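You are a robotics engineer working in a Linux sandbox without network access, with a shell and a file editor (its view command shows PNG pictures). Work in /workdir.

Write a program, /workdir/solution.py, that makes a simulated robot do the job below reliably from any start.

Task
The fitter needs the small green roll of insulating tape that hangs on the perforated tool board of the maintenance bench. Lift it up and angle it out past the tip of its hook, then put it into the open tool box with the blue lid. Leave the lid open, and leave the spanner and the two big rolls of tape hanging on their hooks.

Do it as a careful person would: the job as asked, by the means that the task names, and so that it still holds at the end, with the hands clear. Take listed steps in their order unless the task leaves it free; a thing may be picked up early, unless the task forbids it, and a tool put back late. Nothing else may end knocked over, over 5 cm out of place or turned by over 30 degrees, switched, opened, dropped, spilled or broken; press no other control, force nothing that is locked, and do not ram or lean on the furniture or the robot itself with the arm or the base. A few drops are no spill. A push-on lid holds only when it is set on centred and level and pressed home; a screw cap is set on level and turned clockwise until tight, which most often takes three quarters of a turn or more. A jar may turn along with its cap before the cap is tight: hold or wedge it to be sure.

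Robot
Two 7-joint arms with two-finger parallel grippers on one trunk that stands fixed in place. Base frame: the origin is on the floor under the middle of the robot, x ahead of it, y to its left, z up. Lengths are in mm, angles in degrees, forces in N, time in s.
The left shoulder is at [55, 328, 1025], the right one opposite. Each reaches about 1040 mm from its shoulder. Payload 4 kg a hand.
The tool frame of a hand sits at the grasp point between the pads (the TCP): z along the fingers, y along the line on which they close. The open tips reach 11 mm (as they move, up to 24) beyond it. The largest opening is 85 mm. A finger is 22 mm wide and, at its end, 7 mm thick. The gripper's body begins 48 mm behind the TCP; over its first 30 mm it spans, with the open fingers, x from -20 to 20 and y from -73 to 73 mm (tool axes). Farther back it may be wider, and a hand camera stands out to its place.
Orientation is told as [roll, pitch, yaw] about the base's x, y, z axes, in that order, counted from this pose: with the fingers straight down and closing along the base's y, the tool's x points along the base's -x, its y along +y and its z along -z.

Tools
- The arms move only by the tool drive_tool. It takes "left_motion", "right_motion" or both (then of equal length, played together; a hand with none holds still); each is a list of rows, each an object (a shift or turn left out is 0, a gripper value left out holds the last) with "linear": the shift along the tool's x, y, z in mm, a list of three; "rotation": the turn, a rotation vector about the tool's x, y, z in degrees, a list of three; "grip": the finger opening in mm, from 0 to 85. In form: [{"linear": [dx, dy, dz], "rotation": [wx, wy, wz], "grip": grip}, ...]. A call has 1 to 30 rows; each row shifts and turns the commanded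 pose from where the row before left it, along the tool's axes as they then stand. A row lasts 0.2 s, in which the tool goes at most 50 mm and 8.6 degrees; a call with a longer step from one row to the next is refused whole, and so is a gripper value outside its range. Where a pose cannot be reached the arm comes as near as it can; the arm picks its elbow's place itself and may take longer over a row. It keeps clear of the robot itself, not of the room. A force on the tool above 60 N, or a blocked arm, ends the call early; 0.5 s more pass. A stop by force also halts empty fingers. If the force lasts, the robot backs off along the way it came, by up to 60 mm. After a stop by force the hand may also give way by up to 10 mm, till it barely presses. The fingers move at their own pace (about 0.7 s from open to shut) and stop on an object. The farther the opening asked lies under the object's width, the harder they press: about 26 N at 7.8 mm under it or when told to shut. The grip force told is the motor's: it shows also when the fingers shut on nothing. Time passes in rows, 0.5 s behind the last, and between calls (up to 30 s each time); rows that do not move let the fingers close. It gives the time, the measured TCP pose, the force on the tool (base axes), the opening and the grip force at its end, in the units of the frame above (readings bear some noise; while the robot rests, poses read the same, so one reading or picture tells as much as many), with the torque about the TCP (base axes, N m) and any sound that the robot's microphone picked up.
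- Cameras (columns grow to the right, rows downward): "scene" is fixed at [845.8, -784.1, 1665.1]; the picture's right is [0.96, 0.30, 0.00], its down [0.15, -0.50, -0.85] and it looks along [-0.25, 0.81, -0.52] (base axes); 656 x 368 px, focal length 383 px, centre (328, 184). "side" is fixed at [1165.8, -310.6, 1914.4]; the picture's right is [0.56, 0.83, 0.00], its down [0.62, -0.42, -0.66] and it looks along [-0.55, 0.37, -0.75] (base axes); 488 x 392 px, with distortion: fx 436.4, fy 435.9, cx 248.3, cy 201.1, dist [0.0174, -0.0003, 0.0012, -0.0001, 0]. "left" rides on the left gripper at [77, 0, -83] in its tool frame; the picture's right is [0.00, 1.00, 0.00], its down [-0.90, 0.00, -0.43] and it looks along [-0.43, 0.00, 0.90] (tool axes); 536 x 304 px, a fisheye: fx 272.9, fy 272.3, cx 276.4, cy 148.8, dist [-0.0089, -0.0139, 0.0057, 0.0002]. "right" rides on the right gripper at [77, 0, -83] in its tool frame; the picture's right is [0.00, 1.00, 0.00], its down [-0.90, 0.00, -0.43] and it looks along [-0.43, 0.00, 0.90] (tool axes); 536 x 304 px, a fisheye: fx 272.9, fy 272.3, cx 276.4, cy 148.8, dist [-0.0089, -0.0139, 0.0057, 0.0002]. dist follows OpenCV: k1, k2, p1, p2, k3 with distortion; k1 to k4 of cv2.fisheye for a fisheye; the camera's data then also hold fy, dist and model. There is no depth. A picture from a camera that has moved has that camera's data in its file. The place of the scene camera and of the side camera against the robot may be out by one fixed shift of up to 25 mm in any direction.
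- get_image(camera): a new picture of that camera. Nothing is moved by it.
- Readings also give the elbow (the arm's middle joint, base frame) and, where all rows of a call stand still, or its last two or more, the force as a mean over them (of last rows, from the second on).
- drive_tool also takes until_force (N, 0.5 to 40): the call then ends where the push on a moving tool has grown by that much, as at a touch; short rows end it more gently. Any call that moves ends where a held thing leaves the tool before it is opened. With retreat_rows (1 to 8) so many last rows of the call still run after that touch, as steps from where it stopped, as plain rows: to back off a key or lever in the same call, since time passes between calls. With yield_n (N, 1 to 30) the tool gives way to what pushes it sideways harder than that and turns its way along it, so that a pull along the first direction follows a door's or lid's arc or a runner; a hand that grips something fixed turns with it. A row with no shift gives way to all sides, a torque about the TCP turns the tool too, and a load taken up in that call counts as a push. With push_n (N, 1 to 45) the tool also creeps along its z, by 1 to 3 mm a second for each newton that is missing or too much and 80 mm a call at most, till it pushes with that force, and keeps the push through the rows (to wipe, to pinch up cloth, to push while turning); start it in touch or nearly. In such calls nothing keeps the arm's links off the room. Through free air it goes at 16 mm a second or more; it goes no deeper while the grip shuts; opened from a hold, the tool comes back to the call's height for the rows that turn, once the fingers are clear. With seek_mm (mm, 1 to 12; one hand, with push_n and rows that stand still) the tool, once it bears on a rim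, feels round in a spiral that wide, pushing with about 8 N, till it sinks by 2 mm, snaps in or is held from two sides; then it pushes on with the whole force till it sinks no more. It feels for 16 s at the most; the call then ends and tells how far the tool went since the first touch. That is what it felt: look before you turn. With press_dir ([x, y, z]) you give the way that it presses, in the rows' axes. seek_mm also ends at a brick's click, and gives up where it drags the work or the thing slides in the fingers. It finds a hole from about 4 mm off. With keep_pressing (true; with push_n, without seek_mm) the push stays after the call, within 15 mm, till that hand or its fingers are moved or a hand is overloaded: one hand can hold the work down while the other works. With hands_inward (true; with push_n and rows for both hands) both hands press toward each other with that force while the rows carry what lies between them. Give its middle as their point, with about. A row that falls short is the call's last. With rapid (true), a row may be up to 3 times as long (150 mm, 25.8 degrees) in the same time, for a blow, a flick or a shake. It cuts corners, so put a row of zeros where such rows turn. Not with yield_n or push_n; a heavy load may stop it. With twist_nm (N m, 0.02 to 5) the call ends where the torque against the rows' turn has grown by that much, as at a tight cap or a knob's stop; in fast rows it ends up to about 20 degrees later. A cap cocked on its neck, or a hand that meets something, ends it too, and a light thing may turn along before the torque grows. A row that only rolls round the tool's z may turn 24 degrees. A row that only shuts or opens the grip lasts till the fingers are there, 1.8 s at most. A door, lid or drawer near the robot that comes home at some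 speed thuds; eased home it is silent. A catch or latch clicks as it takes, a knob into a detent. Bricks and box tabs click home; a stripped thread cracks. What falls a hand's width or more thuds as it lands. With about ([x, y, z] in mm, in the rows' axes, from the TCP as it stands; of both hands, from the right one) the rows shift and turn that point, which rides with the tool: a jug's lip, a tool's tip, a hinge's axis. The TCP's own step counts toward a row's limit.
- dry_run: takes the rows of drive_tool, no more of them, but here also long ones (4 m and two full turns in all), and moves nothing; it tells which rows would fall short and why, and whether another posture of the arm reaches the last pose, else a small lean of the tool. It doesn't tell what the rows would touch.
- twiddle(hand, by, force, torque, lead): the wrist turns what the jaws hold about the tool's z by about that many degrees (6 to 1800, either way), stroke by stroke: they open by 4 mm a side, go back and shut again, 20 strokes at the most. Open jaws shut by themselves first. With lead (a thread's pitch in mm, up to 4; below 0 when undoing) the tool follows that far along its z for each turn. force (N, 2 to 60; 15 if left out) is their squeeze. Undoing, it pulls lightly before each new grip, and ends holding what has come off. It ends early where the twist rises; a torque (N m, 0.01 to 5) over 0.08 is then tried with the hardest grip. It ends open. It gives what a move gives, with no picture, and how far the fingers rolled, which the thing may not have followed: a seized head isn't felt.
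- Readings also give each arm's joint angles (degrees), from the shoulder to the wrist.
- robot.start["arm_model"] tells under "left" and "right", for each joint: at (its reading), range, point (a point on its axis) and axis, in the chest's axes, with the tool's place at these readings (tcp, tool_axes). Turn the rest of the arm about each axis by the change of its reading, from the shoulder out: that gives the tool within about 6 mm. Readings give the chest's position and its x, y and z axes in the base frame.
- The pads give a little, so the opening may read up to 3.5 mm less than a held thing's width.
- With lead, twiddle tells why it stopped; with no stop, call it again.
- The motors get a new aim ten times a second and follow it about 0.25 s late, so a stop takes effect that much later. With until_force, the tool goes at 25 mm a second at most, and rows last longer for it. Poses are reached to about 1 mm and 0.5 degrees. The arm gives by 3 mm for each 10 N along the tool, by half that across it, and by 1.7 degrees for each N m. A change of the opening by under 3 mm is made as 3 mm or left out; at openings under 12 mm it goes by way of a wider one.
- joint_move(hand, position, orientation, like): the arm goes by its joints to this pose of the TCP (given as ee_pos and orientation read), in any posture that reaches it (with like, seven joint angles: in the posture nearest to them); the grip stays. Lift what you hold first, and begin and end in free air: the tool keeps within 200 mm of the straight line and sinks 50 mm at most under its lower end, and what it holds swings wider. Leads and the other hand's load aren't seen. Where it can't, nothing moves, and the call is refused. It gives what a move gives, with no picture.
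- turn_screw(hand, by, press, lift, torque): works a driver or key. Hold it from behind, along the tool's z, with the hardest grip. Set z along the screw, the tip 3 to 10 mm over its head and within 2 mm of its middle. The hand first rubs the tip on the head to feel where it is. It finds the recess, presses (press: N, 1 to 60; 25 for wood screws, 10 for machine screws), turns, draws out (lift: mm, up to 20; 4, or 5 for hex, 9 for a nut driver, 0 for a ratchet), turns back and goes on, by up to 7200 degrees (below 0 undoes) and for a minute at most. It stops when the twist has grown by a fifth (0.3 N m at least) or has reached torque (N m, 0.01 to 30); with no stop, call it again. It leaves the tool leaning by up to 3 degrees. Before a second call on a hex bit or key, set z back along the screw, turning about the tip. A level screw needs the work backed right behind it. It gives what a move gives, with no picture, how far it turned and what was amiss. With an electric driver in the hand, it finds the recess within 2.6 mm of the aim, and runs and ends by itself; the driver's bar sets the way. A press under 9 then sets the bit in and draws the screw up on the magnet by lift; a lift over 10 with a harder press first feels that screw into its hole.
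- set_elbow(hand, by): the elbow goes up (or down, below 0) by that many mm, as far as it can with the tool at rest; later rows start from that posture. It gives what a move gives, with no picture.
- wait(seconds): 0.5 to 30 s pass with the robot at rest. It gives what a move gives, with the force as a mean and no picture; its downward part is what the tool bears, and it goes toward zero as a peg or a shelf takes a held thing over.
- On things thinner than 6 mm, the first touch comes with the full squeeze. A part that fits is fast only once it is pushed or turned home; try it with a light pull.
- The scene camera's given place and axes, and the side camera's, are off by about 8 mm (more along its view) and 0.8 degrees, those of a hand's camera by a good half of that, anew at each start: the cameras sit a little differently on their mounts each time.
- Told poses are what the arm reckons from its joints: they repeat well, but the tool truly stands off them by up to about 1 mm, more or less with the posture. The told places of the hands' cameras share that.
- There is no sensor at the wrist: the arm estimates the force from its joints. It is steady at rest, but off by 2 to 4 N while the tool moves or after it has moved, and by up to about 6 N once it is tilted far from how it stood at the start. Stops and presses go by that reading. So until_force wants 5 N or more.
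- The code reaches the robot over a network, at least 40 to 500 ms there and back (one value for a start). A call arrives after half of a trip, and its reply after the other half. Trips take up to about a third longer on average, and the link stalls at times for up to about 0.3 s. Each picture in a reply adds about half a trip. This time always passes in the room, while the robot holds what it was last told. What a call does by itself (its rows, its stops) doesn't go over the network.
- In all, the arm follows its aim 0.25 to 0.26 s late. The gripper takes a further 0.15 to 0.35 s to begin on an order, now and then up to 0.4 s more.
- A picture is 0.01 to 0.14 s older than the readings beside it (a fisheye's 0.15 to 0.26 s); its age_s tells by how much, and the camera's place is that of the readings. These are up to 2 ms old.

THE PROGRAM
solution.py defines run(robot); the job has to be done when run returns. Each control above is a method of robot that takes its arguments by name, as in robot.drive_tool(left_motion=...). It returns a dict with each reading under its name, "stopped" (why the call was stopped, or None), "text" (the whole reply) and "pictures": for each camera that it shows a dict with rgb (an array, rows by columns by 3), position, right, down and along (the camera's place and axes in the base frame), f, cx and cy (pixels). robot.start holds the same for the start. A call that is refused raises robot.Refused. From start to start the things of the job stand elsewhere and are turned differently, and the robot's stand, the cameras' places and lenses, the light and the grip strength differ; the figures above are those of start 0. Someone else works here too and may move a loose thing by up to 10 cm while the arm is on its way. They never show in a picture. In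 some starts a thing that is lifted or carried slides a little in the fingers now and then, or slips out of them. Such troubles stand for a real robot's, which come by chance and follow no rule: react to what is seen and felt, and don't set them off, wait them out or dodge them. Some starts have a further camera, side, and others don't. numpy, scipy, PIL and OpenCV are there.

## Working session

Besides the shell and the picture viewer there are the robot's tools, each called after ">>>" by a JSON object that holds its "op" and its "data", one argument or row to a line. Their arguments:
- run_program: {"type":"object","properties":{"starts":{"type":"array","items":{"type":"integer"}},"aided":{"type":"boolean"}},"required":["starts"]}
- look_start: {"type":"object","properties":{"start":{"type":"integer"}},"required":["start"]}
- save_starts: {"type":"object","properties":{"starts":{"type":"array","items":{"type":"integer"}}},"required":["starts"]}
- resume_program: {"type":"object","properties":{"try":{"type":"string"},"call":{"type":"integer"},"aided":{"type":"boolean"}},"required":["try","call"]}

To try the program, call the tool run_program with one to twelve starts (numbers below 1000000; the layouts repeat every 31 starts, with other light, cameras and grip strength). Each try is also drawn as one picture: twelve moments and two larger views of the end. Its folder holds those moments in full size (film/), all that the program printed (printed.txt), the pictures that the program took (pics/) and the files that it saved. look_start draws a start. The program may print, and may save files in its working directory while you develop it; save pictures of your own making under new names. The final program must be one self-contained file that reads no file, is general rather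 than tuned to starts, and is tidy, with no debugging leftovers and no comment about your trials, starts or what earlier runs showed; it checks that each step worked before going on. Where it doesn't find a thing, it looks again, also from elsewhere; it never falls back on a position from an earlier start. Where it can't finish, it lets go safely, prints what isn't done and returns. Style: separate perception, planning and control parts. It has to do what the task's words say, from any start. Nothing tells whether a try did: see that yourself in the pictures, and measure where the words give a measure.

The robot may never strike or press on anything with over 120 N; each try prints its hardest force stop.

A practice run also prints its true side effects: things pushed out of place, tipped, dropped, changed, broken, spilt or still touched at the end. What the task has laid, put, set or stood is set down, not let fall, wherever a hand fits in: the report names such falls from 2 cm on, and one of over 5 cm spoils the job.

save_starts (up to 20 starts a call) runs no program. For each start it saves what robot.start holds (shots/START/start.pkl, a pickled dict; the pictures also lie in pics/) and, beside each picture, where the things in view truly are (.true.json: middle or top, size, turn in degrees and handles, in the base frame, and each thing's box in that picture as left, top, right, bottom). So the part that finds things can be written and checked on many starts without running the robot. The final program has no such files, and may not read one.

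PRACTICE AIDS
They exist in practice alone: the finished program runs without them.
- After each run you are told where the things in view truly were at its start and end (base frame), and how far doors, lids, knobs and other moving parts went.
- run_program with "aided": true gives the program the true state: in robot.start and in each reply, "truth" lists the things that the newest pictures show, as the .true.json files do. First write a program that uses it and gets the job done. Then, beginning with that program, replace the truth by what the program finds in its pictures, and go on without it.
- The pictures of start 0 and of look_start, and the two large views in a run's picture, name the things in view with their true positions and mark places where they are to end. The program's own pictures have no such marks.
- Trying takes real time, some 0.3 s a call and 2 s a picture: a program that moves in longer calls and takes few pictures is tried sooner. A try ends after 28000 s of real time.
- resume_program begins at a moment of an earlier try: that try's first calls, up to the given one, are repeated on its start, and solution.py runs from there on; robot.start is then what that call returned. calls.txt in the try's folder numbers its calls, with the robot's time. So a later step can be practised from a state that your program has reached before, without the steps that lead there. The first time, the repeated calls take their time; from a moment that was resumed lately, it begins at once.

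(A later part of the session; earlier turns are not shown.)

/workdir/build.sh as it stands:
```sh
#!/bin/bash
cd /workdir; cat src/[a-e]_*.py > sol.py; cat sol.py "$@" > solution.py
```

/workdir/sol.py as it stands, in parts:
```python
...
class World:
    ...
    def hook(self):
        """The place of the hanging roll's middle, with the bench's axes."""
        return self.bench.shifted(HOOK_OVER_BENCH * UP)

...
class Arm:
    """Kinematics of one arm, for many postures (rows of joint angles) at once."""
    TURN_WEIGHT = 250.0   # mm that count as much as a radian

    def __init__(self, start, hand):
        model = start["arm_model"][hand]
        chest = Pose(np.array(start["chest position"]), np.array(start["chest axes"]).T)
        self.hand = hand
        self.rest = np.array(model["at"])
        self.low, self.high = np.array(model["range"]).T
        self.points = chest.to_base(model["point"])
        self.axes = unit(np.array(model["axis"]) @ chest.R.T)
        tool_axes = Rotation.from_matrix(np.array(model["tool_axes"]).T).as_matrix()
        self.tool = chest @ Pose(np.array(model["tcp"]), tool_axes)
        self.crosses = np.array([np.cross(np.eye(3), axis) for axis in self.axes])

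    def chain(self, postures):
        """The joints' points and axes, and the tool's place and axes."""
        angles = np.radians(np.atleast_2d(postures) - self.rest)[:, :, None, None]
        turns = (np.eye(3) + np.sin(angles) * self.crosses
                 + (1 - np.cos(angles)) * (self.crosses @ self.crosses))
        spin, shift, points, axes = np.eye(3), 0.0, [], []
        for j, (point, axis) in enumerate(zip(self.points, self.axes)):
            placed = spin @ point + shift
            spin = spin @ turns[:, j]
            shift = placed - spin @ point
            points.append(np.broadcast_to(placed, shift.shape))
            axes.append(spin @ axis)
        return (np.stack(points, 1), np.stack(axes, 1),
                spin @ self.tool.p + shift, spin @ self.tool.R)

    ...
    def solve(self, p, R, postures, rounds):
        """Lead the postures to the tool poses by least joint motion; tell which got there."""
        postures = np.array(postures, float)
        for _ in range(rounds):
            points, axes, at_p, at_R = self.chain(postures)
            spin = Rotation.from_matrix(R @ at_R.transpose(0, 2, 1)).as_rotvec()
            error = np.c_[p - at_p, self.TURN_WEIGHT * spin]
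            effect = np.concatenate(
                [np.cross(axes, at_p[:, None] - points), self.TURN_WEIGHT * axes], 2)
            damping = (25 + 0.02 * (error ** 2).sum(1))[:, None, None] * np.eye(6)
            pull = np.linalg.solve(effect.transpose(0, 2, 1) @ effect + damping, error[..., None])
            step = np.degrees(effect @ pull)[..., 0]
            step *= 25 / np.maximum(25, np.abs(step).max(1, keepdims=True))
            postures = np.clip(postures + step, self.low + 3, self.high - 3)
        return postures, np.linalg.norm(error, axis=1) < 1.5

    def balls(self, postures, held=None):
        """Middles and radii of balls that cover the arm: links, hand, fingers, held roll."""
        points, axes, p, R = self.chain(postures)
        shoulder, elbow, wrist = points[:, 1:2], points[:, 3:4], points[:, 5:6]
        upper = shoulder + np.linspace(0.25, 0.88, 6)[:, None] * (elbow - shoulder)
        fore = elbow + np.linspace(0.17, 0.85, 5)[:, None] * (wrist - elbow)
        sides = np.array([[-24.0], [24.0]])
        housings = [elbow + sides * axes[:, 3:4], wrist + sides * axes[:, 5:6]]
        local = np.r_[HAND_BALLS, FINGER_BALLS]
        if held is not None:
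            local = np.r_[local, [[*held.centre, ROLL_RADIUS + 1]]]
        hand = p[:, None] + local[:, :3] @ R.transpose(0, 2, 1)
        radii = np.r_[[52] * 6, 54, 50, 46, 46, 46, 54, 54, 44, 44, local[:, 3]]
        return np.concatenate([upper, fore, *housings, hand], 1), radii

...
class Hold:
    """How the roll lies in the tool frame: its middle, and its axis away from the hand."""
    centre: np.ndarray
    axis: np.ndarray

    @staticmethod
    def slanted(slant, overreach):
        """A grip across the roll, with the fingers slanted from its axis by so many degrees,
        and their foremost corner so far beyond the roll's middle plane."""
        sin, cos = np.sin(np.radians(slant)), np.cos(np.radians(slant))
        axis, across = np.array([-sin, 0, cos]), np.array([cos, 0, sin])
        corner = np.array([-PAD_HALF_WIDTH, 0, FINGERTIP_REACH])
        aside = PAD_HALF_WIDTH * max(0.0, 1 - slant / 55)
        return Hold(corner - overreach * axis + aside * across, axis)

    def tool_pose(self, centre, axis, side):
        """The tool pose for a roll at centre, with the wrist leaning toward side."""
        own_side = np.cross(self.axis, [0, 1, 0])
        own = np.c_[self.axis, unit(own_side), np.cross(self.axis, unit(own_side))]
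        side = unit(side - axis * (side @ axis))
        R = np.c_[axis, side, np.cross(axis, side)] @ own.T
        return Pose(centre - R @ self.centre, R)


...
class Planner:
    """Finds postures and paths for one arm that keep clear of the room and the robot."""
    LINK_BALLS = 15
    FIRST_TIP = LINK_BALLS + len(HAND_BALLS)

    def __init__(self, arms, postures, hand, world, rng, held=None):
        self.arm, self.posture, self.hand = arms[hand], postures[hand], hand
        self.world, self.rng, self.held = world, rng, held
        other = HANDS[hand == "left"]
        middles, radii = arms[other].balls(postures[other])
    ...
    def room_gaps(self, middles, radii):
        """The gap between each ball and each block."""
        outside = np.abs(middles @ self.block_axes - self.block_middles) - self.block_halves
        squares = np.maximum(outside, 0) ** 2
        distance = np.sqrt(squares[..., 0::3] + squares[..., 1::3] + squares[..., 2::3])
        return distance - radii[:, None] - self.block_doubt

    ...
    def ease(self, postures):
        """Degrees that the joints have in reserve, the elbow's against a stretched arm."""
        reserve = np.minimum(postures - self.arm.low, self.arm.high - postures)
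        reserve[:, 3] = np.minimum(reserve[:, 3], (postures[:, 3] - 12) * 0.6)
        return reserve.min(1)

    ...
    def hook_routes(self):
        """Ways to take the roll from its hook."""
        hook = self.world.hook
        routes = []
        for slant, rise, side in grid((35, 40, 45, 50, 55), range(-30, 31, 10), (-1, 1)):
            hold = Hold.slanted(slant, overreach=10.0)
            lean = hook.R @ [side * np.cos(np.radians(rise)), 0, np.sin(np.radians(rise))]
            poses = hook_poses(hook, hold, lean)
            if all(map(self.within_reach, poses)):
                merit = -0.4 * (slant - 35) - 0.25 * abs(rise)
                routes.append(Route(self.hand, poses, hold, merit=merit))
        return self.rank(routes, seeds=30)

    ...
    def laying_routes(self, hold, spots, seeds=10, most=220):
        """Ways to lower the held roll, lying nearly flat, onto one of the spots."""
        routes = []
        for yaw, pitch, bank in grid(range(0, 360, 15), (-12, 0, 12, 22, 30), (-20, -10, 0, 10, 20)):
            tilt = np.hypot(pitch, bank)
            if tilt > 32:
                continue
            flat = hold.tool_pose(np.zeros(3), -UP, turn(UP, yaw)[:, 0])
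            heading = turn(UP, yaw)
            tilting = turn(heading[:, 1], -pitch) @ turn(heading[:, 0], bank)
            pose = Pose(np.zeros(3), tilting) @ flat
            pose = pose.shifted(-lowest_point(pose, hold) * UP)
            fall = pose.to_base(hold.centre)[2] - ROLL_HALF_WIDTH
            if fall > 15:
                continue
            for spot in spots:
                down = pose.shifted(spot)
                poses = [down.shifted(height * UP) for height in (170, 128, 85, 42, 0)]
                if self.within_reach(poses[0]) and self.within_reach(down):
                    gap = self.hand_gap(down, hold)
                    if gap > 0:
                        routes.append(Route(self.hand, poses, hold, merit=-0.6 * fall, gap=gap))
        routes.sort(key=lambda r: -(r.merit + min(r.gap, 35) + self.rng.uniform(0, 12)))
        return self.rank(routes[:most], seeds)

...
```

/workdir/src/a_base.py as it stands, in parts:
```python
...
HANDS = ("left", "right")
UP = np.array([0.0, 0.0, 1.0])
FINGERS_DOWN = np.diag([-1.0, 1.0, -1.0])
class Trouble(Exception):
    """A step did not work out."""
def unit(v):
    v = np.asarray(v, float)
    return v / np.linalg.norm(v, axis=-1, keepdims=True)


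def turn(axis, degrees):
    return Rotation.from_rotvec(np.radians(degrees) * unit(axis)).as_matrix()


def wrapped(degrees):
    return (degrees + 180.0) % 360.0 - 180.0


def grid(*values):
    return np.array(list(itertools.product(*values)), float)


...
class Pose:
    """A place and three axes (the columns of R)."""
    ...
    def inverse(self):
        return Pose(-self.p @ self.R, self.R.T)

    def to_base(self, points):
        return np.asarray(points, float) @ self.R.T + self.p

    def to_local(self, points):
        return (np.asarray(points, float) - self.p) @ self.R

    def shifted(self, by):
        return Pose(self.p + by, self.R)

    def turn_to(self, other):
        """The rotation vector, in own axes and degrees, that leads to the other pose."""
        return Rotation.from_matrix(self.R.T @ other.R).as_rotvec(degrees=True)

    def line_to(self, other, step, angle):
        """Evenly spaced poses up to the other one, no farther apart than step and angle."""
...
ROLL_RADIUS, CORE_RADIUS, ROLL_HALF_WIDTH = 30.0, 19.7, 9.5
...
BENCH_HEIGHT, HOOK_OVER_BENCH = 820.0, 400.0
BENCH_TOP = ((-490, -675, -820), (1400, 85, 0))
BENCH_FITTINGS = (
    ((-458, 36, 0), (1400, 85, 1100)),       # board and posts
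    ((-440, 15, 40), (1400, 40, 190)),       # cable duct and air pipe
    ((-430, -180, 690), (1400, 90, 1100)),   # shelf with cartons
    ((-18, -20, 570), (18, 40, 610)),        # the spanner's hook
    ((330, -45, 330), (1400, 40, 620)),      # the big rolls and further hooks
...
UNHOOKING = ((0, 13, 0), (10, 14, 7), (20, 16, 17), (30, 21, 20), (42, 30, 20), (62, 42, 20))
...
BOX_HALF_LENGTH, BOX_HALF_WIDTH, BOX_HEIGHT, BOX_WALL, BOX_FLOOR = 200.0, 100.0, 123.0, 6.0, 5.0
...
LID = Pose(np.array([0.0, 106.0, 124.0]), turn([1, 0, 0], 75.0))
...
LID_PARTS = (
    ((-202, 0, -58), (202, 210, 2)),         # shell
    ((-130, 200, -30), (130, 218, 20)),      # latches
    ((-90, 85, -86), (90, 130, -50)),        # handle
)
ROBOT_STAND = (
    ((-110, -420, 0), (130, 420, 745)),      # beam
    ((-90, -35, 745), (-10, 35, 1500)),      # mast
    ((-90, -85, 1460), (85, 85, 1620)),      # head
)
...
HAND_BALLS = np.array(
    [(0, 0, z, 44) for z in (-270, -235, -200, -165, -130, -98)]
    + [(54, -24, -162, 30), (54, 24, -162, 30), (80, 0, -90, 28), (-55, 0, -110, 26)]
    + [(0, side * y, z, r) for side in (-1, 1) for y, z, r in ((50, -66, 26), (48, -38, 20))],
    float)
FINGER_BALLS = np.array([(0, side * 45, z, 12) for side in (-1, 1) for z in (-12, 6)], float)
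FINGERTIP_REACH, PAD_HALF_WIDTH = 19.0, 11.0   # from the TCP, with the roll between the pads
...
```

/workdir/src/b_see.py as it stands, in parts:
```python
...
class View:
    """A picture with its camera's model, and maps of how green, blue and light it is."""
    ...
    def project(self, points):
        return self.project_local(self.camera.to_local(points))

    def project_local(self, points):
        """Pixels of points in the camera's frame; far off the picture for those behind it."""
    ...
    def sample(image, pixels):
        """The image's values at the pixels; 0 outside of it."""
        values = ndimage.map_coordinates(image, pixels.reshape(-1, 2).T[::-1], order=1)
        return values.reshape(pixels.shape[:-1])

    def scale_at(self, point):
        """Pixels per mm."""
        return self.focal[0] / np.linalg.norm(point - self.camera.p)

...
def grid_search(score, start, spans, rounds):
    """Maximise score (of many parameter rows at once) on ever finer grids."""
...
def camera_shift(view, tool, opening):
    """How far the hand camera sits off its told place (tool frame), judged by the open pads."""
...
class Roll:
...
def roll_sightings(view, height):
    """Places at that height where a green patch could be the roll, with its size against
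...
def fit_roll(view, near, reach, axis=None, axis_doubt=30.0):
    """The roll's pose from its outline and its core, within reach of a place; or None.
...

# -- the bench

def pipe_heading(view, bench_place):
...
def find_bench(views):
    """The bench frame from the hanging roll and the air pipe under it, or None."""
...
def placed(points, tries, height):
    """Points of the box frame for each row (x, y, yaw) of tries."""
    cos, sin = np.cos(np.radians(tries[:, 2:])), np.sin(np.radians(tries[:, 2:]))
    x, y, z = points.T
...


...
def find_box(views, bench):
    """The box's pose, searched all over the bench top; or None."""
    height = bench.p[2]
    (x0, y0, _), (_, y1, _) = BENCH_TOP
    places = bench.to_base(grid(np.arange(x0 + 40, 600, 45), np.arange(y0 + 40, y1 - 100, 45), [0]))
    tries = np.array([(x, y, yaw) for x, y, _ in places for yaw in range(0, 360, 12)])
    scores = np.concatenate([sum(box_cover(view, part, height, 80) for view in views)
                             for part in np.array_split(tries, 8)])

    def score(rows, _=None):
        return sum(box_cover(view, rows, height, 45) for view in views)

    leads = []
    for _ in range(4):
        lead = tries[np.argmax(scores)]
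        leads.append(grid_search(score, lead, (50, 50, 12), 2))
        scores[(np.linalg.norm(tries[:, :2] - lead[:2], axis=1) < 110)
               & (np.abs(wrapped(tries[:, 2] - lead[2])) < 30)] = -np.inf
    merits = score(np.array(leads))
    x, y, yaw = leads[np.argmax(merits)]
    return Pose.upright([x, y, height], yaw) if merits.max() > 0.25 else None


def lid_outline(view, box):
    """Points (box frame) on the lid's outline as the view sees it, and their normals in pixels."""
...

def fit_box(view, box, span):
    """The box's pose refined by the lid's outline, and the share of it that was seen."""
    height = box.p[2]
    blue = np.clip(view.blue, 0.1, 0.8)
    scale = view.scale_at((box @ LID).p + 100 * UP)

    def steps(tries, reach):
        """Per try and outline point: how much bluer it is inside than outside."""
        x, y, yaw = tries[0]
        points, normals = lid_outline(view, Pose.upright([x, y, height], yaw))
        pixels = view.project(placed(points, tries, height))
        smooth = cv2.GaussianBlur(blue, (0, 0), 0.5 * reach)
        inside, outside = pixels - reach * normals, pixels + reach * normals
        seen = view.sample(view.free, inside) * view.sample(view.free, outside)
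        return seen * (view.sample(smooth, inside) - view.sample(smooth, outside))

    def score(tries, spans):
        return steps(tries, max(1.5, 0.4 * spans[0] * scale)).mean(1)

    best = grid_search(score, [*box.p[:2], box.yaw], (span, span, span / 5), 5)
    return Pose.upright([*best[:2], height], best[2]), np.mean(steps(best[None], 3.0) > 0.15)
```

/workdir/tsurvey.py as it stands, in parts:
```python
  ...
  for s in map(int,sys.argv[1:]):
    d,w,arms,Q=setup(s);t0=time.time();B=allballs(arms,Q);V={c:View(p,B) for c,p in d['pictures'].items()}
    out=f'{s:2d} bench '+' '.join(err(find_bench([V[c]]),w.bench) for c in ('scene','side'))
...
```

```bash
cd /workdir; cat > src/c_plan.py <<'E'


# ------------------------------------------------------------------ planning

@dataclass
class World:
    """What is known of the room, and how far sideways it may be off."""
    bench: Pose = None
    box: Pose = None
    bench_doubt: float = 0.0
    box_doubt: float = 0.0

    @property
    def hook(self):
        """The place of the hanging roll's middle, with the bench's axes."""
        return self.bench.shifted(HOOK_OVER_BENCH * UP)

    def over_bench(self, points, margin):
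        (x0, y0, _), (x1, _, _) = BENCH_TOP
        local = self.bench.to_local(points)[..., :2]
        return ((local > [x0 + margin, y0 + margin]) & (local < [x1 - margin, 60])).all(-1)

    def over_box(self, point, margin):
        local = np.abs(self.box.to_local(point)[:2])
        return bool((local < [BOX_HALF_LENGTH - margin, BOX_HALF_WIDTH - margin]).all())

    def blocks(self):
        """Obstacles as (frame, low corner, high corner, doubt): bench top, board, the rest."""
        found = [(self.bench, *part, self.bench_doubt) for part in (BENCH_TOP, *BENCH_FITTINGS)]
        found += [(Pose(np.zeros(3), np.eye(3)), *part, 0.0) for part in ROBOT_STAND]
        x, y, z, wall = BOX_HALF_LENGTH, BOX_HALF_WIDTH, BOX_HEIGHT, BOX_WALL
        walls = (((-x, -y, 0), (wall - x, y, z)), ((x - wall, -y, 0), (x, y, z)),
                 ((-x, -y - 8, 0), (x, wall - y, z)), ((-x, y - wall, 0), (x, y + 8, z)))
        found += [(self.box, *part, self.box_doubt) for part in walls]
        return found + [(self.box @ LID, *part, self.box_doubt) for part in LID_PARTS]


class Arm:
    """Kinematics of one arm, for many postures (rows of joint angles) at once."""
    TURN_WEIGHT = 250.0   # mm that count as much as a radian
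    LINK_BALLS = 15

    def __init__(self, start, hand):
        model = start["arm_model"][hand]
        chest = Pose(np.array(start["chest position"]), np.array(start["chest axes"]).T)
        self.rest = np.array(model["at"])
        self.low, self.high = np.array(model["range"]).T
        self.points = chest.to_base(model["point"])
        self.axes = unit(np.array(model["axis"]) @ chest.R.T)
        tool_axes = Rotation.from_matrix(np.array(model["tool_axes"]).T).as_matrix()
        self.tool = chest @ Pose(np.array(model["tcp"]), tool_axes)
        self.crosses = np.array([np.cross(np.eye(3), axis) for axis in self.axes])

    def chain(self, postures):
        """The joints' points and axes, and the tool's place and axes."""
        angles = np.radians(np.atleast_2d(postures) - self.rest)[:, :, None, None]
        turns = (np.eye(3) + np.sin(angles) * self.crosses
                 + (1 - np.cos(angles)) * (self.crosses @ self.crosses))
        spin, shift, points, axes = np.eye(3), 0.0, [], []
        for j, (point, axis) in enumerate(zip(self.points, self.axes)):
            moved = spin @ point + shift
            spin = spin @ turns[:, j]
            shift = moved - spin @ point
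            points.append(np.broadcast_to(moved, shift.shape))
            axes.append(spin @ axis)
        return (np.stack(points, 1), np.stack(axes, 1),
                spin @ self.tool.p + shift, spin @ self.tool.R)

    def pose(self, posture):
        _, _, p, R = self.chain(posture)
        return Pose(p[0], R[0])

    def within_reach(self, pose):
        wrist = pose.to_base([0, 0, -310])
        return np.linalg.norm(wrist - self.points[1]) < 732

    def solve(self, p, R, postures, rounds):
        """Lead the postures to the tool poses by least joint motion; tell which got there."""
        postures = np.array(postures, float)
        for _ in range(rounds):
            points, axes, at_p, at_R = self.chain(postures)
            spin = Rotation.from_matrix(R @ at_R.transpose(0, 2, 1)).as_rotvec()
            error = np.c_[p - at_p, self.TURN_WEIGHT * spin]
            effect = np.concatenate(
                [np.cross(axes, at_p[:, None] - points), self.TURN_WEIGHT * axes], 2)
            damping = (25 + 0.02 * (error ** 2).sum(1))[:, None, None] * np.eye(6)
            pull = np.linalg.solve(effect.transpose(0, 2, 1) @ effect + damping, error[..., None])
            step = np.degrees(effect @ pull)[..., 0]
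            step *= 25 / np.maximum(25, np.abs(step).max(1, keepdims=True))
            postures = np.clip(postures + step, self.low + 3, self.high - 3)
        return postures, np.linalg.norm(error, axis=1) < 1.5

    def balls(self, postures, hold=None):
        """Middles and radii of balls that cover the arm: links, hand, fingers, held roll."""
        points, axes, p, R = self.chain(postures)
        shoulder, elbow, wrist = points[:, 1:2], points[:, 3:4], points[:, 5:6]
        upper = shoulder + np.linspace(0.25, 0.88, 6)[:, None] * (elbow - shoulder)
        fore = elbow + np.linspace(0.17, 0.85, 5)[:, None] * (wrist - elbow)
        sides = np.array([[-24.0], [24.0]])
        housings = [elbow + sides * axes[:, 3:4], wrist + sides * axes[:, 5:6]]
        local = hand_balls(hold)
        hand = p[:, None] + local[:, :3] @ R.transpose(0, 2, 1)
        radii = np.r_[[52] * 6, 54, 50, 46, 46, 46, 54, 54, 44, 44, local[:, 3]]
        return np.concatenate([upper, fore, *housings, hand], 1), radii

    def base_balls(self):
        middles = self.points[1] - np.arange(0, 300, 60)[:, None] * UP
        return middles, np.full(len(middles), 55.0)


@dataclass
class Hold:
    """How the roll lies in the tool frame: its middle, and its axis away from the hand."""
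    centre: np.ndarray
    axis: np.ndarray

    @staticmethod
    def slanted(slant, overreach):
        """A grip across the roll, with the fingers slanted from its axis by so many degrees,
        and their foremost corner so far beyond the roll's middle plane."""
        sin, cos = np.sin(np.radians(slant)), np.cos(np.radians(slant))
        axis, across = np.array([-sin, 0, cos]), np.array([cos, 0, sin])
        corner = np.array([-PAD_HALF_WIDTH, 0, FINGERTIP_REACH])
        aside = np.interp(slant, (0, 35, 55), (PAD_HALF_WIDTH, 3, -2))
        return Hold(corner - overreach * axis + aside * across, axis)

    def tool_pose(self, centre, axis, lean):
        """The tool pose for a roll at centre, with the wrist on the side that lean points to."""
        own_lean = unit(np.cross(self.axis, [0, 1, 0]))
        own = np.c_[self.axis, own_lean, np.cross(self.axis, own_lean)]
        lean = unit(lean - axis * (lean @ axis))
        R = np.c_[axis, lean, np.cross(axis, lean)] @ own.T
        return Pose(centre - R @ self.centre, R)

    def lowest(self, tool):
        """The height of the lowest point of the roll and the fingertips."""
        upright = abs(tool.R[2] @ self.axis)
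        roll = (tool.to_base(self.centre)[2] - ROLL_HALF_WIDTH * upright
                - ROLL_RADIUS * np.sqrt(max(0.0, 1 - upright ** 2)))
        return min(roll, lowest_fingertip(tool))


def lowest_fingertip(tool):
    tips = grid((-PAD_HALF_WIDTH, PAD_HALF_WIDTH), (-38, 38), [FINGERTIP_REACH])
    return tool.to_base(tips)[:, 2].min()


def hand_balls(hold):
    roll = np.empty((0, 4)) if hold is None else [[*hold.centre, ROLL_RADIUS + 1]]
    return np.r_[HAND_BALLS, FINGER_BALLS, roll]


def unhooking_poses(hook, hold, lean):
    """Two poses to look from, the grip, the way off the hook, and a step back."""
    along, inward, _ = hook.R.T
    grip = hold.tool_pose(hook.p, inward, lean)
    back = -unit(grip.R[:, 2] + 0.2 * inward)
    poses = [grip.shifted(distance * back) for distance in (140, 70, 0)]
    for out, up, tilt in UNHOOKING:
        tilting = turn(along, -tilt)
        poses.append(hold.tool_pose(hook.p - out * inward + up * UP,
                                    tilting @ inward, tilting @ lean))
    return poses + [poses[-1].shifted(60 * back)]


def lifting_poses(roll, hold, lean):
    """Two poses to look from, the grip, and the way up, for a roll that lies loose."""
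    grip = hold.tool_pose(roll.centre, roll.axis, lean)
    back = -unit(grip.R[:, 2] - 0.5 * UP)
    return [grip.shifted(distance * back) for distance in (150, 70, 0, 70, 150)]


@dataclass
class Route:
    """Tool poses to pass on straight lines, and the arm's posture at each."""
    hand: str
    poses: list
    hold: Hold = None
    lean: np.ndarray = None
    merit: float = 0.0
    gap: float = 0.0
    postures: np.ndarray = None


class Planner:
    """Finds postures and paths for one arm that keep clear of the room and the robot."""
    LEVERS = np.array([1.0, 1.0, 0.7, 0.7, 0.35, 0.35, 0.12])   # how far each joint swings the arm

    def __init__(self, hand, arm, posture, hold, world, rng, other_balls):
        self.hand, self.arm, self.posture, self.hold = hand, arm, posture, hold
        self.world, self.rng, self.other_balls = world, rng, other_balls
        frames, low, high, doubt = zip(*world.blocks())
        low, high = np.array(low, float).ravel(), np.array(high, float).ravel()
        self.block_axes = np.concatenate([frame.R for frame in frames], 1)
        self.block_middles = np.concatenate([f.p @ f.R for f in frames]) + (low + high) / 2
        self.block_halves = ((high - low) / 2
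                             + np.repeat(doubt, 3) * np.linalg.norm(self.block_axes[:2], axis=0))

    # -- clearance

    def room_gaps(self, middles, radii):
        """The gap between each ball and each block."""
        beyond = np.abs(middles @ self.block_axes - self.block_middles) - self.block_halves
        x, y, z = beyond[..., 0::3], beyond[..., 1::3], beyond[..., 2::3]
        outside = np.sqrt(np.maximum(x, 0) ** 2 + np.maximum(y, 0) ** 2 + np.maximum(z, 0) ** 2)
        return outside + np.minimum(np.maximum(np.maximum(x, y), z), 0) - radii[:, None]

    @staticmethod
    def ball_gap(middles, radii, other_middles, other_radii):
        squares = ((middles ** 2).sum(-1)[..., None] + (other_middles ** 2).sum(-1)[..., None, :]
                   - 2 * middles @ np.swapaxes(other_middles, -1, -2))
        return (np.sqrt(np.maximum(squares, 0)) - radii[:, None] - other_radii).min((1, 2))

    def gap(self, postures, at_work=False):
        """The least clearance in each posture. At work the hand is let near bench and board,
        and the links get more room, since the arm then picks its elbow's place itself."""
        links, tips = Arm.LINK_BALLS, Arm.LINK_BALLS + len(HAND_BALLS)
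        middles, radii = self.arm.balls(postures, self.hold)
        room = self.room_gaps(middles, radii)
        if at_work:
            room[:, tips:, :2] = np.inf
            room[:, links:, 0] = 3 * (room[:, links:, 0] - BOX_FLOOR)
            room[:, links:, 1] += self.world.bench_doubt
            room[:, :links] -= 8
        hand = middles[:, links:], radii[links:]
        return np.min([room.min((1, 2)),
                       self.ball_gap(middles, radii, *self.other_balls) - 15,
                       self.ball_gap(*hand, *self.arm.base_balls()) - 15,
                       self.ball_gap(*hand, middles[:, :4], radii[:4]) - 15], 0)

    def ease(self, postures):
        """Degrees that the joints have in reserve, the elbow's against a stretched arm."""
        reserve = np.minimum(postures - self.arm.low, self.arm.high - postures)
        reserve[:, 3] = np.minimum(reserve[:, 3], (postures[:, 3] - 12) * 0.6)
        return reserve.min(1)

    def distance(self, postures, other):
        return np.linalg.norm((postures - other) * self.LEVERS, axis=-1)

    # -- routes of straight lines

    def rank(self, routes, seeds, enough_gap=35.0, thrift=0.05):
        """Give the routes (all of one length) postures; return the workable ones, best first."""
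        if not routes:
            return []
        places = np.array([[pose.p for pose in route.poses] for route in routes])
        axes = np.array([[pose.R for pose in route.poses] for route in routes])
        which = np.repeat(np.arange(len(routes)), seeds)
        first = self.rng.uniform(0.8 * self.arm.low, 0.8 * self.arm.high, (len(which), 7))
        first[:, 3] = self.rng.uniform(40, 110, len(which))
        first[::seeds] = self.posture
        first, keep = self.arm.solve(places[which, 0], axes[which, 0], first, 40)
        trail, gap, ease = first[:, None], self.gap(first, True), self.ease(first)
        swing = np.zeros(len(first))
        for k in range(1, places.shape[1] + 1):
            keep = keep & (gap > 0) & (ease > 4) & (swing < 40)
            which, trail, gap, ease, swing = (a[keep] for a in (which, trail, gap, ease, swing))
            if k == places.shape[1] or not len(which):
                break
            after, keep = self.arm.solve(places[which, k], axes[which, k], trail[:, -1], 7)
            gap, ease = np.minimum(gap, self.gap(after, True)), np.minimum(ease, self.ease(after))
            swing = np.maximum(swing, np.abs(after - trail[:, -1]).max(1))
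            trail = np.concatenate([trail, after[:, None]], 1)
        merit = (np.array([route.merit for route in routes])[which]
                 + np.minimum(gap, enough_gap) + np.minimum(ease, 22) - 0.5 * np.maximum(swing, 15)
                 - thrift * self.distance(trail[:, 0], self.posture))
        return [replace(routes[which[i]], postures=trail[i], merit=merit[i], gap=gap[i])
                for i in np.argsort(-merit)]

    def hook_routes(self):
        """Ways to take the roll from its hook."""
        hook, routes = self.world.hook, []
        for slant, rise, side in grid((35, 40, 45, 50, 55), range(-30, 31, 10), (-1, 1)):
            hold = Hold.slanted(slant, overreach=9.5)
            lean = hook.R @ [side * np.cos(np.radians(rise)), 0, np.sin(np.radians(rise))]
            poses = unhooking_poses(hook, hold, lean)
            if all(map(self.arm.within_reach, poses)):
                merit = -0.4 * (slant - 35) - 0.25 * abs(rise)
                routes.append(Route(self.hand, poses, hold, lean, merit))
        return self.rank(routes, seeds=30)

    def lifting_routes(self, roll):
        """Ways to take up a roll that lies or stands loose."""
        across = unit(np.cross(roll.axis, [0.6, 0.8, 0] if abs(roll.axis[2]) > 0.7 else UP))
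        routes = []
        for sign, slant, heading in grid((1, -1), (0, 18, 35, 45, 55), range(0, 360, 15)):
            hold = Hold.slanted(slant, overreach=5.5)
            lean = turn(roll.axis, heading) @ across
            poses = lifting_poses(Roll(roll.centre, sign * roll.axis), hold, lean)
            if (poses[2].R[2, 2] < -0.5 and lowest_fingertip(poses[2]) > self.world.bench.p[2] + 2
                    and all(map(self.arm.within_reach, poses))):
                merit = -0.2 * slant - 30 * abs(poses[2].R[2, 1])
                routes.append(Route(self.hand, poses, hold, lean, merit))
        return self.rank(routes, seeds=10)

    def laying_routes(self, spots):
        """Ways to lower the held roll, lying nearly flat, onto one of the spots."""
        hold, balls = self.hold, hand_balls(self.hold)
        heights = np.array([170, 128, 85, 42, 0])
        routes = []
        for yaw, pitch, bank in grid(range(0, 360, 15), (-12, 0, 12, 22, 30), range(-20, 21, 10)):
            lean, aside, _ = turn(UP, yaw).T
            tilting = turn(aside, -pitch) @ turn(lean, bank)
            pose = hold.tool_pose(np.zeros(3), -tilting @ UP, tilting @ lean)
            pose = pose.shifted(-hold.lowest(pose) * UP)
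            settling = pose.to_base(hold.centre)[2] - ROLL_HALF_WIDTH
            if settling > 14:
                continue
            middles = (pose.to_base(balls[:, :3]) + heights[:, None, None] * UP
                       + spots[:, None, None])
            gaps = self.room_gaps(middles, balls[:, 3])[..., 1:].min((1, 2, 3))
            for spot, gap in zip(spots[gaps > 0], gaps[gaps > 0]):
                poses = [pose.shifted(spot + height * UP) for height in heights]
                if self.arm.within_reach(poses[0]) and self.arm.within_reach(poses[-1]):
                    routes.append(Route(self.hand, poses, hold, merit=-0.6 * settling, gap=gap))
        routes.sort(key=lambda r: -(r.merit + min(r.gap, 35) + self.rng.uniform(0, 12)))
        return self.rank(routes[:120], 10) or self.rank(routes[120:600], 10)

    def box_routes(self):
        spots = grid(range(-140, 141, 35), range(-48, 49, 12), [BOX_FLOOR])
        return self.laying_routes(self.world.box.to_base(spots))

    def bench_routes(self, taker):
        """Ways to lay the roll on a free part of the bench, if possible within easy reach of
        the arm that is to take it."""
        spots = self.world.bench.to_base(grid(range(-420, 121, 45), range(-600, -99, 45), [0]))
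        x, y, _ = self.world.box.to_local(spots).T
        spots = spots[(np.abs(x) > BOX_HALF_LENGTH + 90) | (y < -BOX_HALF_WIDTH - 90)
                      | (y > BOX_HALF_WIDTH + 210)]
        reach = np.linalg.norm(spots[:, :2] - taker.points[1, :2], axis=1)
        for farthest in (660, 760, 860, np.inf):
            routes = self.laying_routes(spots[(reach > 300) & (reach < farthest)])
            if routes and (routes[0].gap > 20 or farthest == np.inf):
                return routes
        return []

    def viewpoints(self, eye, mount, points, toward, cone, distances):
        """Poses that show the points to the hand camera (a View; its place in the tool frame),
        from within a cone about toward."""
        target, routes = points.mean(0), []
        for _ in range(500):
            spread = np.tan(np.radians(cone)) * np.sqrt(self.rng.uniform())
            outward = unit(toward + spread * unit(np.cross(toward, self.rng.normal(size=3))))
            distance = self.rng.uniform(*distances)
            right = unit(np.cross(outward, self.rng.normal(size=3)))
            axes = np.c_[right, np.cross(-outward, right), -outward] @ turn([1, 0, 0], -9)
            camera = Pose(target + distance * outward, axes)
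            column, row = (eye.project_local(camera.to_local(points)) / eye.size).T
            shown = np.mean((np.abs(column - 0.5) < 0.44) & (row > 0.04) & (row < 0.62))
            pose = camera @ mount.inverse()
            if shown > 0.6 and self.arm.within_reach(pose):
                merit = 80 * (shown - 1) - 0.04 * distance + 25 * outward @ toward
                routes.append(Route(self.hand, [pose], merit=merit))
        return self.rank(routes, seeds=3, enough_gap=50, thrift=0.25)

    def parking(self, busy_middles, busy_radii):
        """A posture, near the present one, that is out of the way of the other arm's work."""
        spreads = self.rng.uniform(5, 45, (1500, 1))
        tries = np.clip(self.posture + spreads * self.rng.normal(size=(1500, 7)),
                        self.arm.low + 15, self.arm.high - 15)
        middles, radii = self.arm.balls(tries)
        apart = self.ball_gap(middles, radii, busy_middles, busy_radii)
        sound = (middles[..., 0].min(1) > -60) & (middles[..., 2].min(1) > BENCH_HEIGHT + 120)
        merit = (np.minimum(apart, 130) + 2 * np.minimum(self.gap(tries), 60)
                 - 0.4 * self.distance(tries, self.posture))
        return tries[np.argmax(np.where(sound, merit, -np.inf))]

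    # -- paths in joint space

    def between(self, a, b):
        return np.linspace(a, b, int(self.distance(a, b) / 1.3) + 2)

    def path_to(self, goal):
        """Postures that lead to the goal on straight lines in joint space, or None."""
        ends = np.array([self.posture, goal])
        end_gaps = self.gap(ends) - 2
        carried = self.hold is not None and self.world.over_bench(self.arm.chain(ends)[2], 20).all()
        for wanted, growth in ((70, 2.0), (45, 1.2), (28, 0.7), (12, 0.4)):
            def free(postures):
                near_ends = end_gaps + growth * self.distance(postures[:, None], ends)
                good = self.gap(postures) >= np.minimum(wanted, near_ends.min(1))
                if carried:
                    good &= self.world.over_bench(self.arm.chain(postures)[2], 20)
                return good

            path = self.search(ends, free)
            if path is not None:
                return self.legs(self.shorten(path, free))
        return None

    def search(self, ends, free, rounds=350):
        """Grow a tree of free moves from either end until they meet."""
        def grow(tree, target, longest):
            nodes, parents = tree
            nearest = int(np.argmin(self.distance(np.array(nodes), target)))
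            line = self.between(nodes[nearest], target)
            good = free(line[:longest])
            count = len(good) if good.all() else int(np.argmin(good))
            if count > 1:
                nodes.append(line[count - 1])
                parents.append(nearest)
            return count == len(line), count > 1

        def branch(tree):
            nodes, parents = tree
            chain = [len(nodes) - 1]
            while chain[-1] > 0:
                chain.append(parents[chain[-1]])
            return [nodes[k] for k in chain]

        if free(self.between(*ends)).all():
            return list(ends)
        trees = [([end], [0]) for end in ends]
        for k in range(rounds):
            one, other = trees[k % 2], trees[1 - k % 2]
            target = (ends[0] + self.rng.uniform() * (ends[1] - ends[0])
                      + self.rng.normal(size=7) * (15 + 45 * k / rounds))
            target = np.clip(target, self.arm.low + 6, self.arm.high - 6)
            if grow(one, target, 20)[1] and grow(other, one[0][-1], None)[0]:
                return branch(trees[0])[::-1] + branch(trees[1])[1:]
        return None

    def shorten(self, path, free):
        for _ in range(60):
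            if len(path) < 3:
                break
            i, j = np.sort(self.rng.choice(len(path) - 1, 2, replace=False))
            a, b = (path[k] + self.rng.uniform() * (path[k + 1] - path[k]) for k in (i, j))
            if free(self.between(a, b)).all():
                path = path[:i + 1] + [a, b] + path[j + 1:]
        kept = [0]
        while kept[-1] < len(path) - 1:
            kept.append(next((k for k in range(len(path) - 1, kept[-1] + 1, -1)
                              if free(self.between(path[kept[-1]], path[k])).all()), kept[-1] + 1))
        return [path[k] for k in kept]

    def legs(self, path):
        """Cut the path's lines until the tool goes nearly straight on each."""
        stops = []
        for a, b in zip(path, path[1:]):
            places = self.arm.chain(np.linspace(a, b, 15))[2]
            bow = np.linalg.norm(places - np.linspace(places[0], places[-1], 15), axis=1).max()
            sag = min(places[0, 2], places[-1, 2]) - places[:, 2].min()
            straight = bow < 90 and sag < 25 and np.abs(a - b).max() < 120
            stops += [b] if straight else self.legs([a, (a + b) / 2, b])
        return stops
E
cat > src/d_control.py <<'E'


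# ------------------------------------------------------------------- control

class Control:
    """Moves the arms and keeps the newest readings."""

    def __init__(self, robot):
        self.robot, self.readings = robot, robot.start

    def call(self, name, **arguments):
        try:
            reply = getattr(self.robot, name)(**arguments)
        except self.robot.Refused as refusal:
            raise Trouble(f"{name} was refused: {refusal}") from None
        if "left_ee_pos" in reply:
            self.readings = reply
        return reply

    def pose(self, hand):
        turning = Rotation.from_euler("xyz", self.readings[hand + "_orientation"], degrees=True)
        return Pose(np.array(self.readings[hand + "_ee_pos"]), turning.as_matrix() @ FINGERS_DOWN)

    def posture(self, hand):
        return np.array(self.readings[hand + "_joint angles"])

    def opening(self, hand):
        return self.readings[hand + "_opening"]

    def force(self, hand):
        return np.array(self.readings[hand + "_wrist_force"])

    def settle(self):
        self.call("wait", seconds=0.5)

    def picture(self, camera):
        return self.call("get_image", camera=camera)["pictures"][camera]

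    def grip(self, hand, opening):
        self.call("drive_tool", **{hand + "_motion": [{"grip": opening}, {}, {}]})

    def glide(self, hand, poses, step=20.0, angle=4.0, until_force=None):
        """Pass the poses on straight lines; tell why the move was stopped, or None."""
        at, rows = self.pose(hand), []
        for goal in poses:
            for pose in at.line_to(goal, step, angle):
                rows.append({"linear": at.to_local(pose.p).tolist(),
                             "rotation": at.turn_to(pose).tolist()})
                at = pose
        guard = {} if until_force is None else {"until_force": until_force}
        for first in range(0, len(rows), 30):
            motion = {hand + "_motion": rows[first:first + 30]}
            stopped = self.call("drive_tool", **motion, **guard)["stopped"]
            if stopped:
                return stopped
        return None

    def swing(self, hand, pose, posture):
        """Go by the joints; tell why the move was stopped, or None."""
        angles = Rotation.from_matrix(pose.R @ FINGERS_DOWN).as_euler("xyz", degrees=True)
        return self.call("joint_move", hand=hand, position=pose.p.tolist(),
                         orientation=angles.tolist(), like=posture.tolist())["stopped"]
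E
cat > src/e_job.py <<'E'


# ----------------------------------------------------------------------- job

OPEN, SQUEEZE, LET_GO = 85.0, 48.0, 76.0     # openings asked for
HELD_OPENINGS = (54.0, 65.0)                 # openings read with the roll between the pads
ROUGH_DOUBT, FINE_DOUBT = 35.0, 5.0          # of the fixed cameras, and of the hand cameras
LEAST_BOX_GAP = 4.0


class Job:
    """Looks, plans and moves step by step, and checks each step."""

    def __init__(self, robot):
        self.control = Control(robot)
        self.arms = {hand: Arm(robot.start, hand) for hand in HANDS}
        self.fixed_cameras = [name for name in robot.start["pictures"] if name not in HANDS]
        self.eyes = {hand: View(robot.start["pictures"][hand]) for hand in HANDS}
        self.mounts = {hand: self.control.pose(hand).inverse() @ self.eyes[hand].camera
                       for hand in HANDS}
        self.camera_shifts = {}
        self.box_as_seen = {}
        self.holds = dict.fromkeys(HANDS)
        self.world = World()
        self.rng = np.random.default_rng(0)

    # -- means

    def balls(self, hand):
        """The balls that cover an arm as it stands, with its base."""
        middles, radii = self.arms[hand].balls(self.control.posture(hand), self.holds[hand])
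        base_middles, base_radii = self.arms[hand].base_balls()
        return np.r_[middles[0], base_middles], np.r_[radii, base_radii]

    def planner(self, hand, hold=None, world=None, alone=False):
        """A planner for the arm as it stands; alone, it counts on the other one making way."""
        other = other_hand(hand)
        return Planner(hand, self.arms[hand], self.control.posture(hand), hold or self.holds[hand],
                       world or self.world, self.rng,
                       self.arms[other].base_balls() if alone else self.balls(other))

    def view(self, camera, picture=None):
        """A new picture; that of a hand camera with its place set right by the pads."""
        middles, radii = (np.concatenate(part) for part in zip(*map(self.balls, HANDS)))
        view = View(picture or self.control.picture(camera), (middles, radii + 3))
        if camera in self.camera_shifts:
            view.camera = view.camera.shifted(self.control.pose(camera).R @ self.camera_shifts[camera])
        return view

    def hand_view(self, hand, calibrate=False):
        self.control.settle()
        picture = self.control.picture(hand)
        if calibrate and self.control.opening(hand) > OPEN - 2:
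            shift = camera_shift(View(picture), self.control.pose(hand), self.control.opening(hand))
            if shift is not None:
                self.camera_shifts[hand] = shift
        return self.view(hand, picture)

    def travel(self, hand, posture):
        """Take the arm to a posture on a path that is clear."""
        stops = self.planner(hand).path_to(posture)
        if stops is None:
            raise Trouble(f"no clear path for the {hand} arm")
        for stop in stops:
            stopped = self.control.swing(hand, self.arms[hand].pose(stop), stop)
            self.check_grip(hand)
            if stopped or np.abs(self.control.posture(hand) - stop).max() > 15:
                raise Trouble(f"the {hand} arm did not get where it should: {stopped}")

    def begin(self, route):
        """Move the other arm out of the route's way, and this one to its beginning."""
        other = other_hand(route.hand)
        middles, radii = self.arms[route.hand].balls(route.postures)
        busy = middles.reshape(-1, 3), np.tile(radii, len(middles))
        if Planner.ball_gap(middles, radii, *self.balls(other)).min() < 70:
            self.travel(other, self.planner(other).parking(*busy))
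        self.travel(route.hand, route.postures[0])

    def check_grip(self, hand):
        low, high = HELD_OPENINGS
        if self.holds[hand] is not None and not low < self.control.opening(hand) < high:
            self.holds[hand] = None
            raise Trouble("the roll has slipped out of the fingers")

    # -- looking

    def look_from_afar(self, hands, points, toward, cone, distances):
        """Take the camera that gets there most easily to where it shows the points."""
        routes = [route for hand in hands for route in self.planner(hand).viewpoints(
            self.eyes[hand], self.mounts[hand], points, toward, cone, distances)[:1]]
        if not routes:
            raise Trouble("no place to look from")
        route = max(routes, key=lambda r: r.merit)
        self.travel(route.hand, route.postures[0])
        return route.hand, self.hand_view(route.hand, calibrate=route.hand not in self.camera_shifts)

    def sweep(self, hand):
        """Pictures from a hand that turns on the spot, feeling its way, and then turns back."""
        home, passed, views = self.control.pose(hand), [], []
        for pitch, yaw in ((30, 0), (60, 0), (60, 35), (60, -35)):
            pose = Pose(home.p + 80 * UP, turn(UP, yaw) @ turn([0, 1, 0], -pitch) @ home.R)
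            if self.control.glide(hand, [pose], until_force=8):
                break
            passed.append(pose)
            views.append(self.hand_view(hand))
        self.control.glide(hand, passed[::-1] + [home], until_force=15)
        return views

    def survey(self):
        """Find the bench and the box roughly, without going near them."""
        views = [self.view(name, picture)
                 for name, picture in self.control.robot.start["pictures"].items()]
        for hand in (*HANDS[::-1], None):
            bench = find_bench(views)
            box = bench and find_box(views, bench)
            if box:
                self.world = World(bench, box, ROUGH_DOUBT, ROUGH_DOUBT)
                return
            if hand:
                views += self.sweep(hand) + [self.view(name) for name in self.fixed_cameras]
        raise Trouble("the roll or the tool box was not found")

    def hanging_roll(self, view, reach, doubt):
        """Measure the roll on its hook, and set the bench frame by it."""
        hook = self.world.hook
        roll = fit_roll(view, hook.p, reach, hook.R[:, 1], axis_doubt=4)
        if roll is None or abs(roll.centre[2] - hook.p[2]) > 20:
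            raise Trouble("the roll is not seen on its hook")
        place = [*roll.centre[:2], self.world.bench.p[2]]
        self.world = replace(self.world, bench=Pose(np.array(place), hook.R), bench_doubt=doubt)
        return Pose(roll.centre, hook.R)

    def inspect_hook(self):
        hook = self.world.hook
        points = hook.to_base(grid((-70, 70), [0], (-70, 70)))
        _, view = self.look_from_afar(HANDS, points, -hook.R[:, 1], 58, (300, 520))
        self.hanging_roll(view, reach=110, doubt=2.5 * FINE_DOUBT)

    def inspect_box(self):
        """Measure the box with a hand camera, and note how the fixed cameras see it."""
        box = self.world.box
        points = (box @ LID).to_base(grid((-200, 0, 200), (0, 208), (-50, 0)))
        _, view = self.look_from_afar(HANDS, points, unit(UP - 0.25 * box.R[:, 1]), 50, (330, 560))
        box, seen = fit_box(view, box, self.world.box_doubt + 25)
        if seen < 0.5:
            views = [view] + [self.view(name) for name in self.fixed_cameras]
            box = find_box(views, self.world.bench) or self.world.box
            self.world = replace(self.world, box=box, box_doubt=ROUGH_DOUBT)
            box, seen = fit_box(view, box, 50)
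            if seen < 0.5:
                raise Trouble("the tool box is not seen well")
        self.world = replace(self.world, box=box, box_doubt=FINE_DOUBT)
        self.box_as_seen = {name: fit_box(self.view(name), box, 50)[0] for name in self.fixed_cameras}

    def box_has_moved(self):
        """Ask the fixed cameras; where they see it elsewhere, take that as a rough place."""
        for name, before in self.box_as_seen.items():
            view = self.view(name)
            now = moved_box(view, before)
            if now is not None:
                box = self.world.box
                box = Pose.upright(box.p + now.p - before.p, box.yaw + now.yaw - before.yaw)
                self.world = replace(self.world, box=box, box_doubt=ROUGH_DOUBT)
                self.box_as_seen = {}
                return True
        return False

    def know_box(self):
        if self.world.box_doubt > FINE_DOUBT or self.box_has_moved():
            self.inspect_box()

    def inspect_hold(self, hand):
        """See how the roll lies in the fingers now."""
        view, tool, hold = self.hand_view(hand), self.control.pose(hand), self.holds[hand]
        self.check_grip(hand)
        roll = fit_roll(view, tool.to_base(hold.centre), 35, tool.R @ hold.axis, axis_doubt=15)
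        if roll is not None:
            axis = tool.R.T @ roll.axis
            self.holds[hand] = Hold(tool.to_local(roll.centre), axis * np.sign(axis @ hold.axis))
        return self.holds[hand]

    def find_loose_roll(self):
        """Measure the roll where it has come to lie, on the bench or in the box."""
        world = self.world
        areas = world.bench.to_base(grid((-250, 100, 400), (-150, -480), [0]))
        for area in (None, world.box.p, *areas):
            try:
                if area is None:
                    views = [self.view(name) for name in (*self.fixed_cameras, *HANDS)]
                else:
                    points = area + grid((-130, 130), (-130, 130), [0])
                    views = [self.look_from_afar(HANDS, points, UP, 45, (450, 700))[1]]
                for place in loose_sightings(views, world):
                    roll = self.inspect_loose_roll(place)
                    if roll is not None:
                        return roll
            except Trouble as trouble:
                print(f"While looking for the roll: {trouble}.")
        raise Trouble("the roll was not found")

    def inspect_loose_roll(self, place):
        points = place + grid((-60, 60), (-60, 60), [0])
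        _, view = self.look_from_afar(HANDS, points, UP, 50, (260, 480))
        return fit_roll(view, place, 130)

    # -- taking

    def choose(self, routes_of):
        """The best way to take the roll, an arm that can also put it into the box first."""
        choices = []
        for hand in HANDS:
            routes = routes_of(self.planner(hand, alone=True))
            for route in distinct_holds(routes)[:3]:
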